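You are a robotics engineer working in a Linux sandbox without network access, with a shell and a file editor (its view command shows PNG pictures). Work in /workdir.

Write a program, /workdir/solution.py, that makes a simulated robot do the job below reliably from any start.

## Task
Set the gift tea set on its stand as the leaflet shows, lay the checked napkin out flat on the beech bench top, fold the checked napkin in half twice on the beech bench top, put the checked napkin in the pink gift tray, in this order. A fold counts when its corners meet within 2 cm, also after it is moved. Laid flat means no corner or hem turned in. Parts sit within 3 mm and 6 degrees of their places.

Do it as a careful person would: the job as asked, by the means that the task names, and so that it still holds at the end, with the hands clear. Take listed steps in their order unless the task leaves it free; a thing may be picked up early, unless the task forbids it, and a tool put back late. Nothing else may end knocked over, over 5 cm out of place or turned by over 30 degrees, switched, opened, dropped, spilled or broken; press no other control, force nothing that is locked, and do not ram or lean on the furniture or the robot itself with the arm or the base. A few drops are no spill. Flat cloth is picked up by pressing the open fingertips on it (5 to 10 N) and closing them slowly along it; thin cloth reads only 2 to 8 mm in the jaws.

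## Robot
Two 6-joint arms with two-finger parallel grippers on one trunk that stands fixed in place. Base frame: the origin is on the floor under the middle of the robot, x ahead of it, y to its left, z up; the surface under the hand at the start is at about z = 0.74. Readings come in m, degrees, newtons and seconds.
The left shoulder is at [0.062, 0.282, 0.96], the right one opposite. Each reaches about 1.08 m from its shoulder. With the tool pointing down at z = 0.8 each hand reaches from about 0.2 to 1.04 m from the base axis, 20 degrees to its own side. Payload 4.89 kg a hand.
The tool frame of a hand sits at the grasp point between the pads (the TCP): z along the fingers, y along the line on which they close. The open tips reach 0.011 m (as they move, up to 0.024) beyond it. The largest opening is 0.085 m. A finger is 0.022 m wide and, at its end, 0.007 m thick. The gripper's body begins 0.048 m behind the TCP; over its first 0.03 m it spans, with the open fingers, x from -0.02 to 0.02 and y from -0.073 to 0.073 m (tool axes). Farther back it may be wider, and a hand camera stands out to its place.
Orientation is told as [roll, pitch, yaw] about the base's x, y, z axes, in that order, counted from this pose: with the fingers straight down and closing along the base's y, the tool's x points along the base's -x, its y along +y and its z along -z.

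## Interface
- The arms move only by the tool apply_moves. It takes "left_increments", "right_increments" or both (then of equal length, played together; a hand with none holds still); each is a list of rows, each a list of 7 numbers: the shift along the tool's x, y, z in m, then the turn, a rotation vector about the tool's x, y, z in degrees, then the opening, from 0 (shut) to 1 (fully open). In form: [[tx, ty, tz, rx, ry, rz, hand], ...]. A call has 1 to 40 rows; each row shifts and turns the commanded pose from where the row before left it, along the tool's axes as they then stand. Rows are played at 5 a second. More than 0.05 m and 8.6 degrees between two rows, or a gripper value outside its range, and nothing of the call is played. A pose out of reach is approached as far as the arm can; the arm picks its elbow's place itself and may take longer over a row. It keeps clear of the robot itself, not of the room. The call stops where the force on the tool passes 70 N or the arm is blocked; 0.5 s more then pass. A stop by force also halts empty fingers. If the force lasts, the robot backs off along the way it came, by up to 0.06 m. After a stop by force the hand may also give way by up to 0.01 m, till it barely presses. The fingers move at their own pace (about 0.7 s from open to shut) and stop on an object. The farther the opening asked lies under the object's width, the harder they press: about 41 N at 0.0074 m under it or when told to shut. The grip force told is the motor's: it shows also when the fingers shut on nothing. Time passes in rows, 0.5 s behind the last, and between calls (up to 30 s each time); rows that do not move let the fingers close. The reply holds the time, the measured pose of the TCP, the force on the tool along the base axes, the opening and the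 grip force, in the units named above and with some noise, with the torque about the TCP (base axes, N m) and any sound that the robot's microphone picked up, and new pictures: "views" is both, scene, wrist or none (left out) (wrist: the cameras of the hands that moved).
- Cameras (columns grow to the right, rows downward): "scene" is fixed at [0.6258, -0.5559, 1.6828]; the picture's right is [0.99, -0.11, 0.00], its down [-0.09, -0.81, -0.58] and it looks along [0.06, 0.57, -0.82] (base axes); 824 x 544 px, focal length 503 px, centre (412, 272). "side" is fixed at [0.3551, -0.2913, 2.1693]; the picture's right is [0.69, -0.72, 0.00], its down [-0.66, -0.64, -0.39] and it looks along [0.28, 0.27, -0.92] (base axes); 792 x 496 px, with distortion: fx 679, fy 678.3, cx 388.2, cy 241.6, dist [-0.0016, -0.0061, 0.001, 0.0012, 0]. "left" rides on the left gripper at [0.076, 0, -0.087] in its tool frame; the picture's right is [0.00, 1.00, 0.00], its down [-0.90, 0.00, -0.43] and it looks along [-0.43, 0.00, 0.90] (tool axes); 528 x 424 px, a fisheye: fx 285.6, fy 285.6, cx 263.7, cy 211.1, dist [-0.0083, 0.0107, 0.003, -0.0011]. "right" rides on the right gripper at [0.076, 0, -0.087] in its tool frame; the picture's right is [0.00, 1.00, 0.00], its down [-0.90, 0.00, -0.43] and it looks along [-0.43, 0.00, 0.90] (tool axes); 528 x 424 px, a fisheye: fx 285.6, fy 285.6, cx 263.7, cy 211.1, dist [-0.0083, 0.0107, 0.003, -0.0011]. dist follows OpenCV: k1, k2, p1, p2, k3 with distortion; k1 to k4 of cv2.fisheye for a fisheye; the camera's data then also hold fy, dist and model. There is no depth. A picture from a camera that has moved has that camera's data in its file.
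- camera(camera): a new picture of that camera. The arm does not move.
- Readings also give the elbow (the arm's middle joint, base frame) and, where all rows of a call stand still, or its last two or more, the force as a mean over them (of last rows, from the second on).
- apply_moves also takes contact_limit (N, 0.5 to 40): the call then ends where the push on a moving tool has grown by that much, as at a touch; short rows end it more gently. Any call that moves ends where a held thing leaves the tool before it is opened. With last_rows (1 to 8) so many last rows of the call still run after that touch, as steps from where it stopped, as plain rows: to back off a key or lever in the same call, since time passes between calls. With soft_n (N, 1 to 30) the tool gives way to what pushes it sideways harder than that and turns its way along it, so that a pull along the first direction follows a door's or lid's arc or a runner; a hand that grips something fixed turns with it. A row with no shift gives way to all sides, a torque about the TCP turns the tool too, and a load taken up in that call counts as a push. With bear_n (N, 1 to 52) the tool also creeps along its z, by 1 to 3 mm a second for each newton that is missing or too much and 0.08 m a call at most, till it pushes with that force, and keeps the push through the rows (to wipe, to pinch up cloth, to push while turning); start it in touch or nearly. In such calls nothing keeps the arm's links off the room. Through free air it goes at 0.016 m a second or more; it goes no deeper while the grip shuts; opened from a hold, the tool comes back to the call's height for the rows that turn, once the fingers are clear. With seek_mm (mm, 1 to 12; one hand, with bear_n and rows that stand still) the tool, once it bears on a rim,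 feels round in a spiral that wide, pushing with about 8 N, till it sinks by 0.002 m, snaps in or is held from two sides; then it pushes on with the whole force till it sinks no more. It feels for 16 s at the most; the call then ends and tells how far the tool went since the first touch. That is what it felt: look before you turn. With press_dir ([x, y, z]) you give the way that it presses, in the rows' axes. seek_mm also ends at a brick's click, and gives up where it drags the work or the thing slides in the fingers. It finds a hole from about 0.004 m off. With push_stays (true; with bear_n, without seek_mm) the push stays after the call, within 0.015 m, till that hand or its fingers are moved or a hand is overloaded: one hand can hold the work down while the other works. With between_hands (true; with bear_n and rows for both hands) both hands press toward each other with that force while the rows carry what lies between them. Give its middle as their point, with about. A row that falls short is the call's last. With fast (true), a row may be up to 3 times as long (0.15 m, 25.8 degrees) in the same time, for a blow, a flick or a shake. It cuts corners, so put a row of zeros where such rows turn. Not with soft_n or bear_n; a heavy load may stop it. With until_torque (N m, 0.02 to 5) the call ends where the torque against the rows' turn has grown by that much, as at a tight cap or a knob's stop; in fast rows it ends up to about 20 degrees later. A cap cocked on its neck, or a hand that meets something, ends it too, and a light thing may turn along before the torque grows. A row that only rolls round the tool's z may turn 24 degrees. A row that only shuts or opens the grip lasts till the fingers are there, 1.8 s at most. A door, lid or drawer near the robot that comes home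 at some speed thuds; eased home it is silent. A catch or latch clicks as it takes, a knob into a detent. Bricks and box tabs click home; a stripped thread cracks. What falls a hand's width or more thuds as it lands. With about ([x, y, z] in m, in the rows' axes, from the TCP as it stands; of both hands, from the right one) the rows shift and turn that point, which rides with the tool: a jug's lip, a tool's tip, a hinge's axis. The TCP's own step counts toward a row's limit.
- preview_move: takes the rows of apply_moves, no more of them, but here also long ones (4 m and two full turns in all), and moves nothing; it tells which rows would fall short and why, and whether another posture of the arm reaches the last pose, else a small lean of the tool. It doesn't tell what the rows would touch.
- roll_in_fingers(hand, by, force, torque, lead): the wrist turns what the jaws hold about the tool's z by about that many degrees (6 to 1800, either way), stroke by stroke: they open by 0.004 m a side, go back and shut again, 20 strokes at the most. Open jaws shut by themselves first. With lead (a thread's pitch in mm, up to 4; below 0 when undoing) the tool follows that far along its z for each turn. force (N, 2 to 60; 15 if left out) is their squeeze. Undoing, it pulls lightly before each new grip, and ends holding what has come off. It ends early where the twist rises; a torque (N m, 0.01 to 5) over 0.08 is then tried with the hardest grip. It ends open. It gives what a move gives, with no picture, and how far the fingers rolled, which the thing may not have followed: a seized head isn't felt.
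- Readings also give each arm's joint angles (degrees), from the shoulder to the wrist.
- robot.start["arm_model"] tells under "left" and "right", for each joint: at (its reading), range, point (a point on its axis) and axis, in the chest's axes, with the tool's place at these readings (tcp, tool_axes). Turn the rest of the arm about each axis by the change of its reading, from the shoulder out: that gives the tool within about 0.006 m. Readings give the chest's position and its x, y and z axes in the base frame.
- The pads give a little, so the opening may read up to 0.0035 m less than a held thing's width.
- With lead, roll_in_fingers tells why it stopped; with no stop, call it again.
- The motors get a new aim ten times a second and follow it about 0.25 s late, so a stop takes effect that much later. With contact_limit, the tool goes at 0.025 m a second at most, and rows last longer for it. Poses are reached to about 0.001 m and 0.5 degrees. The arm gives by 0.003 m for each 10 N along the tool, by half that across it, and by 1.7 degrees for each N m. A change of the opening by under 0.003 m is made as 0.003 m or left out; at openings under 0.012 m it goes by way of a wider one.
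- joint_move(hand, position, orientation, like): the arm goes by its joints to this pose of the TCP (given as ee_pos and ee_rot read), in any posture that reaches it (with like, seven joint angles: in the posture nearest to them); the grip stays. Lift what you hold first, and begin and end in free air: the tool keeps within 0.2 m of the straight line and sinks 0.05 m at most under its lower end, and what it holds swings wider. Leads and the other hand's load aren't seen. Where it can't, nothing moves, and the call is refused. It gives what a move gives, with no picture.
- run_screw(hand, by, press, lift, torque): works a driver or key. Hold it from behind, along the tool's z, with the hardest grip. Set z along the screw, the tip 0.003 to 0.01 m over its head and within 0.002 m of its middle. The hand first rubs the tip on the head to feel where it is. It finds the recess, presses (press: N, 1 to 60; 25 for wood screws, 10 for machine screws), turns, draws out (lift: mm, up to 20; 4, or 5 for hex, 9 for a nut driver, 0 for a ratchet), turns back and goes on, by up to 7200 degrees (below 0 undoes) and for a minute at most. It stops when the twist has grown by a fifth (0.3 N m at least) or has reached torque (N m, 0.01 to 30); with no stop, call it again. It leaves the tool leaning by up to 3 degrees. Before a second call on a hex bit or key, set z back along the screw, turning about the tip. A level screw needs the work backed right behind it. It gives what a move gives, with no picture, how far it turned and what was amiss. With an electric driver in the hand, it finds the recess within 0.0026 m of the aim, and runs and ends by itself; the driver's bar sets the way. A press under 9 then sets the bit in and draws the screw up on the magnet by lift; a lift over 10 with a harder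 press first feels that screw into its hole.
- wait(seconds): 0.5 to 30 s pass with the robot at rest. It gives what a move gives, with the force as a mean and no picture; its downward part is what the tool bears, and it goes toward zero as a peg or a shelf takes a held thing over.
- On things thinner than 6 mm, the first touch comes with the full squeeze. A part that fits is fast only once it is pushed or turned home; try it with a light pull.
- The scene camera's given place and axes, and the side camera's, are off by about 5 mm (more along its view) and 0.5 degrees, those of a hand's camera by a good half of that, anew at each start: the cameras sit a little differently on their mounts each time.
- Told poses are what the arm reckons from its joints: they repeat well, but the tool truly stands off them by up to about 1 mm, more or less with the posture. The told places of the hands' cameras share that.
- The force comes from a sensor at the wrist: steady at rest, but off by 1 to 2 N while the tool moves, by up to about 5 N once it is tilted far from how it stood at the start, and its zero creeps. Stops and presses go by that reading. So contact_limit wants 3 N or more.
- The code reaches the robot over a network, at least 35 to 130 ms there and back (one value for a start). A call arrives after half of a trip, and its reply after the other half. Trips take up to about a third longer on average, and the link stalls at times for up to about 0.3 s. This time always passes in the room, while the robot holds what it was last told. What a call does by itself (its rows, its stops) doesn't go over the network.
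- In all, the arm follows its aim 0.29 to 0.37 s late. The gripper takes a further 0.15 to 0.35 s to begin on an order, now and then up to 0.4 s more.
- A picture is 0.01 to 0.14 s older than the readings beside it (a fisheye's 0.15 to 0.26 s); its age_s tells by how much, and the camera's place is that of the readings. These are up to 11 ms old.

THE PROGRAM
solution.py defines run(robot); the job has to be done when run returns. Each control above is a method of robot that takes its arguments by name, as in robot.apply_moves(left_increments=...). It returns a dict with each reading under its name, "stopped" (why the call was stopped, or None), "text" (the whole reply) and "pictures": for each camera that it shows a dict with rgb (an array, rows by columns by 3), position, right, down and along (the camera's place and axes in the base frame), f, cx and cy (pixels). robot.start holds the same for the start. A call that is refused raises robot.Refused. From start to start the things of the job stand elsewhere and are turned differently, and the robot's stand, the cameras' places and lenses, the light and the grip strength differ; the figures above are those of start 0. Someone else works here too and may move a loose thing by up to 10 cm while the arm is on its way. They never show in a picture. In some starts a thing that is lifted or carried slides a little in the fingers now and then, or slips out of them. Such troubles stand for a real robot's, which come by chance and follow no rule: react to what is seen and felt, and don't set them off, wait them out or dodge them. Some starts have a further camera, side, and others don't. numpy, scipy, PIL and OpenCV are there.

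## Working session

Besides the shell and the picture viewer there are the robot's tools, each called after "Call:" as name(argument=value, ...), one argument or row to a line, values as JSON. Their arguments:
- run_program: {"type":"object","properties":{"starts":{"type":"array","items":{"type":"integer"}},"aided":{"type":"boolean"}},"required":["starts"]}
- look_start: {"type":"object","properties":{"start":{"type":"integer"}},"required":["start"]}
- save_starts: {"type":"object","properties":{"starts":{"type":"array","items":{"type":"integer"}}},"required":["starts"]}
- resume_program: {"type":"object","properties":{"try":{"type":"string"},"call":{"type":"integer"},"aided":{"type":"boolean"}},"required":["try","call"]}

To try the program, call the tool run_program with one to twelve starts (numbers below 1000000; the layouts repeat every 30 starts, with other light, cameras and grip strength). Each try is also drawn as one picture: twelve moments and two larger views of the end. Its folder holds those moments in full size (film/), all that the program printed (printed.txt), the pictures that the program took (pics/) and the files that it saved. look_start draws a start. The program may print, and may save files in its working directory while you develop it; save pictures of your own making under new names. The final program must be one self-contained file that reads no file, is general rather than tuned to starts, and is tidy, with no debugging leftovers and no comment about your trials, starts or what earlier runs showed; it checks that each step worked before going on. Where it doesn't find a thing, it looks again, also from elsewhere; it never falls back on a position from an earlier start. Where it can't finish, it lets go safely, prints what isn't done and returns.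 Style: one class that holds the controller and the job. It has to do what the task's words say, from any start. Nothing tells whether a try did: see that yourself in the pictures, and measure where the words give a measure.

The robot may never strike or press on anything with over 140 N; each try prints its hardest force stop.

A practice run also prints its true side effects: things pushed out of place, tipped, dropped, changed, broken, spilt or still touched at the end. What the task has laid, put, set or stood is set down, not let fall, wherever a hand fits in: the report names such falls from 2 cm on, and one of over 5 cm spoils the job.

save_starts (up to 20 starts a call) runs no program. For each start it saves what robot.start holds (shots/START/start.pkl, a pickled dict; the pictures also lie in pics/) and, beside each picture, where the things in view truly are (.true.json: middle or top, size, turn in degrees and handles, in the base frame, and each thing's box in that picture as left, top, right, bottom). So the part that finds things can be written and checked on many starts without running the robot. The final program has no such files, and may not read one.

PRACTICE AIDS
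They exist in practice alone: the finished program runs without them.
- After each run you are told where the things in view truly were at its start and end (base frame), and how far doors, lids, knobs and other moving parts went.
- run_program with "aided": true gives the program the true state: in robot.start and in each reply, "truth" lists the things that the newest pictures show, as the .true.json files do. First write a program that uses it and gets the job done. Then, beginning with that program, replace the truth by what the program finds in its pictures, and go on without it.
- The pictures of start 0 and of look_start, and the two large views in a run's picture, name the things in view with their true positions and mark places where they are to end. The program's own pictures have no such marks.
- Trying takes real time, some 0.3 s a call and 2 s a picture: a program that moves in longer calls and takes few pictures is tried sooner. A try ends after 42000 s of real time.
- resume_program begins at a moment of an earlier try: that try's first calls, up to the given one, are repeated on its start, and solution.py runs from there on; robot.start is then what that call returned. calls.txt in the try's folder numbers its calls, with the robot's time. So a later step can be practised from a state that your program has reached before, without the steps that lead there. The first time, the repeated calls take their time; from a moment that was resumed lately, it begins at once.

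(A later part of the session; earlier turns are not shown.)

```bash
cd /workdir && cat src/f_cloth.py
```

```text
    # ------------------------------------------------------------------ seeing the napkin

    def outline(self, pictures, middle, half, cell):
        """The napkin round middle as seen from above: its border in steps of 1 mm, anticlockwise; or None."""
        image, seen, places = self.plan_view(pictures, middle - half, middle + half, cell, BENCH + 0.002)
        on_bench = (places[..., 0] > self.front) & (places[..., 1] > self.right_edge)
        mask = self.cloth_mask(image, seen & on_bench, cell)
        if not mask.any():
            return None
        cells = cv2.findContours(mask.astype(np.uint8), cv2.RETR_EXTERNAL, cv2.CHAIN_APPROX_NONE)[0][0][:, 0, ::-1]
        border = gaussian_filter1d(places[cells[:, 0], cells[:, 1]], 0.0012 / cell, axis=0, mode="wrap")
        border = border if np.cross(border, np.roll(border, -1, 0))[:, 2].sum() > 0 else border[::-1]
        way = np.r_[0, np.cumsum(np.linalg.norm(np.diff(border, axis=0), axis=1))]
        border = np.column_stack([np.interp(np.arange(0, way[-1], 0.001), way, column) for column in border.T])
        seen[[0, -1]] = seen[:, [0, -1]] = False
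        (xx, xy), (_, yy) = (np.gradient(slope) for slope in np.gradient(tones(image, 0.002 / cell)[0]))
        weave = (xx - yy + 2j * xy) ** 2 / (np.hypot(xx - yy, 2 * xy) + 1e-9)
        inner = grown(mask, -0.005 / cell)
        return {"border": border, "area": mask.sum() * cell ** 2, "middle": level(places[mask].mean(0), BENCH),
                "cut": places[mask & grown(~seen & on_bench, 3)], "inner": places[inner], "weave": weave[inner],
                "hidden": places[~seen | ~on_bench][::3]}

    def see_napkin(self, hands=("right", "left"), distance=0.44, whole=True):
        """The napkin's outline, from further viewpoints until all of it is in the pictures."""
        pictures, target, view = [], self.napkin, None
        for attempt in range(4):
            if target is not None:
                picture = self.look(hands, target, distance if attempt == 0 else 0.34, tilts=(5, 18, 30, 42))
                pictures += [picture] if picture else []
                view = self.outline(pictures, self.napkin, 0.36, 0.00125)
            if view is None and whole:
                pictures = self.overview(0.04 * attempt)
                view = self.outline(pictures, np.array([0.65, 0.0, BENCH]), 0.6, 0.002)
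            if view is not None:
                self.napkin = view["middle"]
                if len(view["cut"]) < 10 or not whole:
                    break
                target = level(view["cut"][len(view["cut"]) // 2] + self.napkin, 2 * BENCH) / 2
        if view is None:
            raise Trouble("the napkin was not found")
        return view

    @staticmethod
    def line_through(points):
        middle = points.mean(0)
        direction = np.linalg.svd(points - middle, full_matrices=False)[2][0]
        return middle, direction * np.sign(direction @ (points[-1] - points[0]))

    @staticmethod
    def crossing(a, b):
        return a[0] + a[1] * np.cross(b[0] - a[0], b[1])[2] / np.cross(a[1], b[1])[2]

    @staticmethod
    def along_checks(view, point, direction):
        """1 if the checks round the point run along the direction, -1 if they run slantwise to it."""
        weave = view["weave"][np.linalg.norm(view["inner"] - point, axis=1) < 0.02]
        return (weave.sum() * (direction[0] - 1j * direction[1]) ** 4).real / (np.abs(weave).sum() + 1e-9)

    def corners(self, view):
        """Corners of the napkin that lie free: right angles of the border whose legs follow the checks."""
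        border, found = view["border"], []
        for near, far in ((5, 26), (15, 42)):
            legs = [np.roll(border, -s * far, 0) - np.roll(border, -s * near, 0) for s in (1, -1)]
            opening = np.degrees(np.arctan2(np.cross(*legs)[:, 2], (legs[0] * legs[1]).sum(1)))
            crooked = 2 * (far - near) - 1000 * sum(np.linalg.norm(leg, axis=1) for leg in legs)
            chord = np.linalg.norm(np.roll(border, near, 0) - np.roll(border, -near, 0), axis=1)
            cost = np.abs(opening - 90) / 20 + crooked / 1.5
            candidates = np.flatnonzero(cost < 1.3)
            for i in candidates[np.argsort(cost[candidates] + 0.3 * chord[candidates] / (0.001 * near))]:
                lines = [self.line_through(border[(i + s * np.arange(near, far)) % len(border)]) for s in (1, -1)]
                point, inward = self.crossing(*lines), unit(lines[0][1] + lines[1][1])
                if any(np.linalg.norm(point - corner["point"]) < 0.025 for corner in found):
                    continue
                aligned = -self.along_checks(view, point + 0.027 * inward, inward)
                around = border[(i + np.arange(-20, 21)) % len(border)]
                tip = around[(around @ inward).argmin()]
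                hidden = len(view["hidden"]) and np.linalg.norm(view["hidden"] - tip, axis=1).min() < 0.012
                if aligned > 0.25 and not hidden:
                    found.append({"point": point, "tip": tip, "inward": inward, "hems": [line[1] for line in lines], "index": i,
                                  "quality": aligned - 0.3 * cost[i] - 20 * np.linalg.norm(point - tip)})
        return sorted(found, key=lambda corner: -corner["quality"])

    def quadrangle(self, view):
        """The four-sided figure that the border follows: its corners, how much each lacks, and the deepest bay."""
        border = view["border"]
        middle, yaw, sides = rectangle(border)
        lines, stretches = [], []
        for k in range(4):
            out, along = heading(yaw + 90 * k), heading(yaw + 90 * k + 90)
            depth, offset = sides[k % 2] / 2 - (border - middle) @ out, (border - middle) @ along
            stretch = (np.abs(offset) < max(0.03, sides[1 - k % 2] / 2 - 0.035)) & (depth < min(sides) / 2)
            if stretch.sum() < 40 or min(sides) < 0.07:
                return None
            points = border[stretch][np.argsort(offset[stretch])]
            keep = np.ones(len(points), bool)
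            for _ in range(3):
                line = self.line_through(points[keep])
                inside = (points - line[0]) @ np.cross(UP, line[1])
                keep = inside <= max(0.002, np.median(inside))
            lines.append(line)
            stretches.append(np.column_stack([points, inside]))
        points = np.array([self.crossing(a, b) for a, b in zip(lines, lines[1:] + lines[:1])])
        lack, stretches = np.linalg.norm(border - points[:, None], axis=-1).min(1), np.vstack(stretches)
        apart = (np.linalg.norm(stretches[:, None, :3] - points, axis=-1) > 0.015 + 1.6 * lack).all(1)
        return {"points": points, "lack": lack, "bay": np.full(4, stretches[apart, 3].max(initial=0.0)),
                "sides": np.linalg.norm(np.roll(points, -1, 0) - points, axis=1)}

    def see_closely(self, points, targets):
        """The figure with about these corners, in their order, from close looks straight down at the targets."""
        pictures = [self.look(SIDE, target, 0.22, tilts=(0, 12, 25)) for target in targets]
        view = self.outline([picture for picture in pictures if picture], points.mean(0), 0.25, 0.0008)
        shape = view and len(view["cut"]) < 10 and self.quadrangle(view) or self.quadrangle(self.see_napkin())
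        first = shape and np.linalg.norm(shape["points"] - points[0], axis=1).argmin()
        return shape and {key: np.roll(shape[key], -first, 0) for key in shape}

    def spots(self, view):
        """Where the napkin can be pinched: its corners, then other points at which the border sticks out."""
        border, spots = view["border"], self.corners(view)
        ahead, behind = np.roll(border, -18, 0) - border, np.roll(border, 18, 0) - border
        sharpness = np.cross(ahead, behind)[:, 2] / 0.018 ** 2
        for i in np.argsort(-sharpness):
            if sharpness[i] > -0.1 and all(np.linalg.norm(border[i] - spot["tip"]) > 0.04 for spot in spots):
                spots.append({"point": border[i], "tip": border[i], "inward": unit(np.cross(UP, ahead[i] - behind[i])),
                              "hems": [unit(ahead[i]), unit(behind[i])], "index": i, "quality": 0.3 * sharpness[i] - 1})
        return [{**spot, "gather": GATHER} for spot in spots]

    def hem_pairs(self, view, spots):
        """Pairs of spots, anticlockwise, with the border's length between them; those most likely joined by a hem first."""
        border, pairs = view["border"], []
        hemlike = [self.along_checks(view, point, unit(ahead - behind))
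                   for point, ahead, behind in zip(border[::10], np.roll(border, -6, 0)[::10], np.roll(border, 6, 0)[::10])]
        for a, b in itertools.permutations(spots, 2):
            steps = (b["index"] - a["index"]) % len(border)
            if 0.15 < np.linalg.norm(a["point"] - b["point"]) < 0.315 and steps < 400:
                passed = sum(25 < (spot["index"] - a["index"]) % len(border) < steps - 25 for spot in spots if spot["quality"] > -0.4)
                rank = a["quality"] + b["quality"] - 0.009 * max(0, abs(steps - 290) - 10) - 0.3 * passed
                rank += 0.7 * np.take(hemlike, a["index"] // 10 + np.arange(2, steps // 10 - 1), mode="wrap").mean()
                pairs.append((rank, a, b, steps / 1000))
        return sorted(pairs, key=lambda pair: -pair[0])

    # ------------------------------------------------------------------ handling the napkin

    def pinch_poses(self, spot, axes):
        """Poses above the spot, with the fingers down astride the napkin's border, and with them shut."""
        gather = spot["gather"]
        half = gather / 2 + 0.003
        down = self.touching(level(spot["tip"] + (gather - half) * spot["inward"], BENCH + 0.004), axes, 2 * half / JAWS)
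        return (down[0] + 0.08 * UP, axes), down, (down[0] + (half - 0.006) * spot["inward"], axes)

    def pinch_ways(self, hand, spot, leans=(0, 20, -20)):
        """Tool axes with which that hand can pinch there; to peel off a top layer, the outer finger stands lower."""
        sides = [s * np.cross(UP, spot["inward"]) for s in (1, -1)]
        ways = [turn(sides[1], 10 * self.peeling) @ tool(side, side, lean) for lean in leans for side in sides]
        return [axes for axes in ways if all(reach(hand, *pose) for pose in self.pinch_poses(spot, axes))
                and self.clear({hand: self.pinch_poses(spot, axes)[1]}, 0.5)]

    def pinch(self, grips, exact=False):
        """Pinches the napkin (hand -> spot, axes); the inner finger stays where it is set down.

        Unless the spots are exact, they are corrected by a look from close by."""
        self.travel({hand: self.pinch_poses(*grip)[0] for hand, grip in grips.items()}, 0.5, BENCH + 0.08)
        poses = {}
        for hand, (spot, axes) in grips.items():
            view = self.outline([self.shoot(hand)], spot["tip"], 0.07, 0.0007)
            offsets = view["border"] - spot["tip"] if view else np.ones((1, 3))
            offsets = offsets[np.linalg.norm(offsets, axis=1) < 0.025]
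            outermost = offsets @ spot["inward"] + 0.4 * np.abs(offsets @ np.cross(UP, spot["inward"]))
            if len(offsets) < 10 or np.linalg.norm(offsets[outermost.argmin()]) > 0.022:
                raise Trouble("the napkin is not where it was seen")
            self.log('offset',hand,offsets[outermost.argmin()])
            poses[hand] = self.pinch_poses({**spot, "tip": spot["tip"] + offsets[outermost.argmin()] * (not exact)}, axes)
        self.move({hand: [self.to(opening=(grips[hand][0]["gather"] + 0.006) / JAWS), self.to(down[0] + 0.02 * UP), self.to(*down, rows=2)]
                   for hand, (_, down, _) in poses.items()}, 0.03)
        rows = round(max(spot["gather"] for spot, _ in grips.values()) / 0.01)
        self.move({hand: [self.to(rows=4), self.to(self.pose(hand)[0] + shut[0] - down[0], opening=0.12, rows=rows), self.to(opening=0)]
                   for hand, (_, down, shut) in poses.items()}, bear_n=7)
        self.move({hand: [self.to(self.pose(hand)[0] + 0.015 * UP, rows=2)] for hand in grips})
        self.log('pinched',{h:self.width(h) for h in grips})
        if not all(self.holding(hand) for hand in grips):
            raise Trouble("a pinch came up empty")

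    def follow(self, stations, step=0.03):
        self.move({hand: [self.to(*station[hand]) for station in stations] for hand in stations[0]}, step)

    @staticmethod
    def release(station, back=0.045):
        """Stations by which leaning hands lift the upper finger off the cloth and draw the lower one out from under it."""
        return [{hand: (p + 0.015 * np.sign(axes[2, 1]) * axes[:, 1] - out * unit(level(axes[:, 2])) + up * UP, axes)
                 for hand, (p, axes) in station.items()} for out, up in ((0, 0), (back, 0.003), (back, 0.045))]

    def let_go(self, station, retreat, back=0.045):
        """Opens the hands that stand at the station, and withdraws them to the retreat."""
        opened, out, raised = self.release(station, back)
        self.move({hand: [self.to(level(station[hand][0], opened[hand][0][2]), opening=0.1), self.to(*opened[hand], 0.35, 2),
                          self.to(rows=3), self.to(*out[hand], rows=4), self.to(*raised[hand], rows=2), self.to(*retreat[hand])]
                   for hand in station})

    def put_down(self):
        """Brings whatever cloth the hands still hold back onto the bench and lets go of it there."""
        holders = [hand for hand in SIDE if self.holding(hand)]
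        with contextlib.suppress(Trouble):
            if holders and max(self.pose(hand)[0][2] for hand in holders) > BENCH + 0.07:
                if len(holders) == 1:
                    self.go(OTHER[holders[0]], self.to(opening=0.4), self.to(rows=3))
                    self.park(OTHER[holders[0]])
                self.napkin = np.array([self.front + 0.2, self.lane, BENCH])
                places = {hand: self.napkin + [0.1, 0.1 * SIDE[hand] * (len(holders) - 1), 0.035] for hand in holders}
                self.move({hand: [self.to(level(places[hand], BENCH + 0.22), tool(self.pose(hand)[1][:, 0])),
                                  self.to(places[hand])] for hand in holders}, 0.03)
        for hand in SIDE:
            with contextlib.suppress(Trouble):
                if self.opening[hand] < 0.3 or self.pose(hand)[0][2] < BENCH + 0.06:
                    self.go(hand, self.to(self.pose(hand)[0] + 0.01 * UP), self.to(opening=max(0.4, self.opening[hand])),
                            self.to(rows=3), self.to(self.pose(hand)[0] + 0.06 * UP, rows=3))

    def spread_stations(self, sides, gap, style):
        """Stations of both hands as they hang the napkin before the bench's edge and draw it onto the top."""
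        hang_bearing, hang_lean, diagonal, lean = style

        def station(x, z, share):
            poses = {}
            for hand, side in sides.items():
                s, roll = SIDE[hand], diagonal * share
                axes = tool(side * heading(s * (90 + roll)), heading(s * (hang_bearing + share * (diagonal - hang_bearing))),
                            hang_lean + share * (lean - hang_lean))
                poses[hand] = self.touching(np.array([self.front + x, self.lane + s * gap / 2, BENCH + z]), axes)
            return poses

        return [station(*step) for step in ((0.12, 0.31, 0), (-0.05, 0.31, 0), (-0.05, 0.2, 0), (0.03, 0.17, 0), (0.14, 0.1, 0.3),
                                            (0.24, 0.035, 0.75), (0.305, 0.008, 1), (0.325, 0.005, 1))]

    def plan_spread(self, grips, hems):
        """How to spread the napkin from these pinches, with the hems that lead from each to the other; or None."""
        sides = {hand: -np.sign(grips[hand][1][:, 0] @ hems[hand]) for hand in SIDE}
        poses = {hand: self.pinch_poses(*grip)[2] for hand, grip in grips.items()}
        tips = {hand: p + TIP * axes[:, 2] for hand, (p, axes) in poses.items()}
        across, middle = level(tips["left"] - tips["right"]), (tips["left"] + tips["right"]) / 2
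        gap = min(np.linalg.norm(across), 0.22)
        middle = np.array([np.clip(middle[0], self.front + 0.12, self.front + 0.3), self.lane - 0.02, BENCH + 0.22])
        rise = [{hand: (p + 0.04 * UP, axes) for hand, (p, axes) in poses.items()}, {}]
        for hand, side in sides.items():
            out = SIDE[hand] * unit(across)
            rise[1][hand] = self.touching(middle + out * gap / 2, tool(side * out, out, 20))
        if not self.free(poses) or not self.carriable(rise):
            return None
        for end, hang in itertools.product(((45, 45), (30, 42), (45, 32), (15, 35), (60, 35)), ((90, 30), (45, 35), (10, 30))):
            stations = self.spread_stations(sides, 0.25, hang + end)
            if self.clear(stations[-1]) and self.carriable(rise[1:] + stations + self.release(stations[-1]) + stations[4:5]):
                return sides, rise, hang + end, gap
        return None

    def spread(self, sides, rise, style, gap):
        """With the napkin in both hands: pulls it straight between them and lays it out."""
        self.follow(rise + self.spread_stations(sides, gap, style)[:1], 0.04)
        pulls = []
        for gap in (gap, *np.arange(gap + 0.01, 0.272, 0.008)):
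            self.follow(self.spread_stations(sides, gap, style)[:1])
            self.move({hand: [self.to(rows=4)] for hand in SIDE})
            pulls.append((self.force("right") - self.force("left"))[1] / 2)
            if pulls[-1] - np.median(pulls) > 1.0:
                break
        self.log('gap',gap,np.array(pulls),style,sides)
        stations = self.spread_stations(sides, gap - 0.004, style)
        self.follow(stations[1:3], 0.035)
        self.follow(stations[3:], 0.025)
        self.let_go(stations[-1], stations[4])
        self.napkin = np.array([self.front + 0.2, self.lane, BENCH])

    def spread_by_pair(self, pairs, crosswise):
        """Spreads the napkin from the ends of a hem that lies straight. False if there is none in reach.

        A hem that lies across the bench is preferred if crosswise, else one that runs away from the robot."""
        choices = []
        for rank, a, b, length in pairs:
            if np.linalg.norm(a["point"] - b["point"]) > max(0.88 * length, 0.22) and rank > pairs[0][0] - 0.9:
                for ends in (((a, 0), (b, 1)), ((b, 1), (a, 0))):
                    across = unit(ends[0][0]["point"] - ends[1][0]["point"])[1]
                    bonus = 0.15 * (ends[0][0] is a) + (0.2 if crosswise else -0.8) * abs(across) + 0.1 * across
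                    choices += [(rank + bonus, dict(zip(SIDE, ends)))] * int(across > -0.4)
        for rank, ends in sorted(choices, key=lambda choice: -choice[0])[:10]:
            for both in itertools.product(*(self.pinch_ways(hand, ends[hand][0]) for hand in SIDE)):
                grips = {hand: (ends[hand][0], axes) for hand, axes in zip(SIDE, both)}
                plan = self.plan_spread(grips, {hand: spot["hems"][leg] for hand, (spot, leg) in ends.items()})
                if plan:
                    self.log('pair',rank,[(c['tip'],round(c['quality'],2)) for c,_ in ends.values()])
                    self.pinch(grips)
                    self.spread(*plan)
                    return True
        return False

    def draw_out(self, leads, view):
        """The right hand draws the napkin along the bench by one of these corners (spot, hem) and keeps hold of it."""
        self.park("left")
        for (spot, hem), x, bearing in itertools.product(leads, (0.17, 0.24), (90, 60, 120)):
            goal = np.array([self.front + x, max(self.lane - 0.15, self.right_edge + 0.12), BENCH])
            twist = Rotation.from_rotvec(swing(hem, heading(bearing))).as_matrix()
            moved = {**spot, "tip": goal, "inward": twist @ spot["inward"]}
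            taut = np.linalg.norm(view["border"] - goal, axis=1).max() > 0.31
            path = [(0.12, 0.06)] if taut else [(0.27, 0.25), (0.27, 0.38), (0.2, 0.24), (0.09, 0.09)]
            for axes in self.pinch_ways("right", spot):
                above, _, shut = self.pinch_poses(spot, axes)
                end = tool(twist @ axes[:, 0])
                stations = [(shut[0] + 0.05 * UP, axes), *(self.touching(goal + [0, y, z], end) for y, z in path),
                            (self.pinch_poses(moved, end)[2][0] + 0.012 * UP, end)]
                stations = [{"right": pose} for pose in stations]
                if self.carriable(stations) and self.route({"right": above}, BENCH + 0.08):
                    self.log('draw',spot['tip'],spot['quality'],taut,bearing)
                    self.pinch({"right": (spot, axes)})
                    self.follow(stations, 0.03)
                    self.napkin = goal + [0, 0.17, 0]
                    return (moved, end), twist @ hem
        raise Trouble("the napkin is out of reach")

    def spread_by_second(self, grip, hem):
        """With one corner in the right hand: the left takes the corner that trails behind it, and both spread the napkin."""
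        held, choices = grip[0]["tip"] + grip[0]["gather"] * grip[0]["inward"], []
        for spot in self.spots(self.see_napkin(["left"], 0.38, whole=False)):
            chord = level(held - spot["point"])
            leg = min(spot["hems"], key=lambda leg: angle(leg, chord))
            if 0.17 < np.linalg.norm(chord) < 0.31:
                choices.append((spot["quality"] - 10 * abs(np.linalg.norm(chord) - 0.27) - angle(leg, chord) / 60, spot, leg))
        for rank, spot, leg in sorted(choices, key=lambda choice: -choice[0])[:4]:
            for axes in self.pinch_ways("left", spot):
                plan = self.plan_spread({"left": (spot, axes), "right": grip}, {"left": leg, "right": hem})
                if plan and self.route({"left": self.pinch_poses(spot, axes)[0]}, BENCH + 0.08):
                    self.log('second',rank,spot['tip'],spot['quality'])
                    self.pinch({"left": (spot, axes)})
                    self.spread(*plan)
                    return
        raise Trouble("no second corner is in reach")

    def settle(self, corner, inward, turned=0.0, height=0.005, bend=0.011):
        """Strokes a curled corner outward with the open fingers, then bends its crease back with half a pinch."""
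        opening, ways = 0.034 / JAWS, []
        for hand, side, lean in itertools.product(SIDE, (1, -1), (0, 20, -20)):
            axes = tool(side * np.cross(UP, inward), np.cross(UP, inward), lean)
            poses = [self.touching(level(corner + (0.017 + d) * inward, BENCH + z), axes, opening)
                     for d, z in ((0.03 + 2 * turned, 0.04), (0.03 + 2 * turned, height), (0.01, height))]
            if all(reach(hand, *pose) for pose in poses) and self.clear({hand: poses[2]}, opening, tray=height < 0.01):
                ways.append((self.effort(hand, poses[0]) + 5 * abs(lean), hand, poses))
        if not ways:
            raise Trouble("a corner of the napkin is out of reach")
        _, hand, poses = min(ways, key=lambda way: way[0])
        self.travel({hand: poses[0]}, opening, BENCH + 0.05)
        self.go(hand, self.to(*poses[1], rows=3), self.to(*poses[2]), step=0.008)
        self.go(hand, self.to(rows=5), self.to(self.pose(hand)[0] + bend / 2 * inward, opening=opening - bend / JAWS, rows=2),
                self.to(rows=3), bear_n=7)
        self.go(hand, self.to(self.pose(hand)[0] + 0.04 * UP, rows=4))

    def settle_corners(self, shape, which):
        points = shape["points"]
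        for i in which:
            self.settle(points[i], self.corner_of(points, i)["inward"], min(shape["lack"][i], 0.04))

    @staticmethod
    def corner_of(points, i):
        return {"tip": points[i], "gather": GATHER, "inward": unit(unit(points[i - 1] - points[i]) + unit(points[(i + 1) % 4] - points[i]))}

    def lay_out(self, attempts=24):
        """Gets the napkin to lie flat, and returns its four corners."""
        strokes, stalled, best, lack = 0, 0, 0.0, 1.0
        for attempt in range(attempts):
            try:
                view = self.see_napkin()
                shape, slack = self.quadrangle(view), 0.0005 * attempt
                self.log('area',round(view['area']/0.09,3),shape and (shape['lack'],round(shape['bay'][0],4),shape['sides']))
                if (shape and shape["bay"].max() < 0.008 + slack and np.abs(shape["sides"] - NAPKIN).max() < 0.011 + slack
                        and shape["lack"].max() < 0.042):
                    curled = (shape["points"][:, 0] > shape["points"][:, 0].mean()) | (shape["lack"] > 0.014)
                    if strokes:
                        shape = self.see_closely(shape["points"], shape["points"]) or shape
                        curled = shape["lack"] > 0.0125 + (0.002 + slack) * (strokes > 1)
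                        self.log('close',shape['points'],shape['lack'],shape['sides']); self.nap('close')
                    if not curled.any():
                        return shape["points"]
                    if strokes < 2 or strokes < 4 and shape["lack"].max() < max(0.022, lack - 0.005):
                        strokes, lack = strokes + 1, shape["lack"].max()
                        self.settle_corners(shape, np.flatnonzero(curled))
                        continue
                strokes, stalled, best = 0, 0 if view["area"] > best else stalled + 1, max(best, 1.1 * view["area"])
                spots, crumpled = self.spots(view), view["area"] < 0.06
                self.peeling = crumpled and stalled % 2 == 1
                pairs = self.hem_pairs(view, spots)
                likely = [pair for pair in pairs if not crumpled or pair[0] > 0.1 + 0.5 * stalled]
                if not self.spread_by_pair(likely, crumpled or stalled % 2 == 0):
                    leads = [min((a, a["hems"][0]), (b, b["hems"][1]), key=lambda lead: lead[0]["tip"][1]) for rank, a, b, _ in pairs[:3] if rank > -0.3]
                    leads += [(spot, hem) for spot in spots for hem in spot["hems"]]
                    self.spread_by_second(*self.draw_out(leads[stalled % 4:], view))
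            except Trouble as trouble:
                self.log('TROUBLE',trouble)
                self.put_down()
            finally:
                self.peeling = False
        raise Trouble("the napkin could not be laid flat")

    def make_room(self):
        """Chooses the strip of bench for the napkin and slides the tray out of it."""
        ends = [place[0][1] - np.abs(turn(UP, place[1])[1, :2]) @ size[:2] for place, size in ((self.stand, STAND), (self.board, BOARD))]
        self.lane = min(ends[0] - 0.235, ends[1] - 0.22, 0.0)
        self.park("left")
        self.slide_tray(np.array([self.front + 0.565, self.right_edge + 0.135, BENCH]), 0.0)
```

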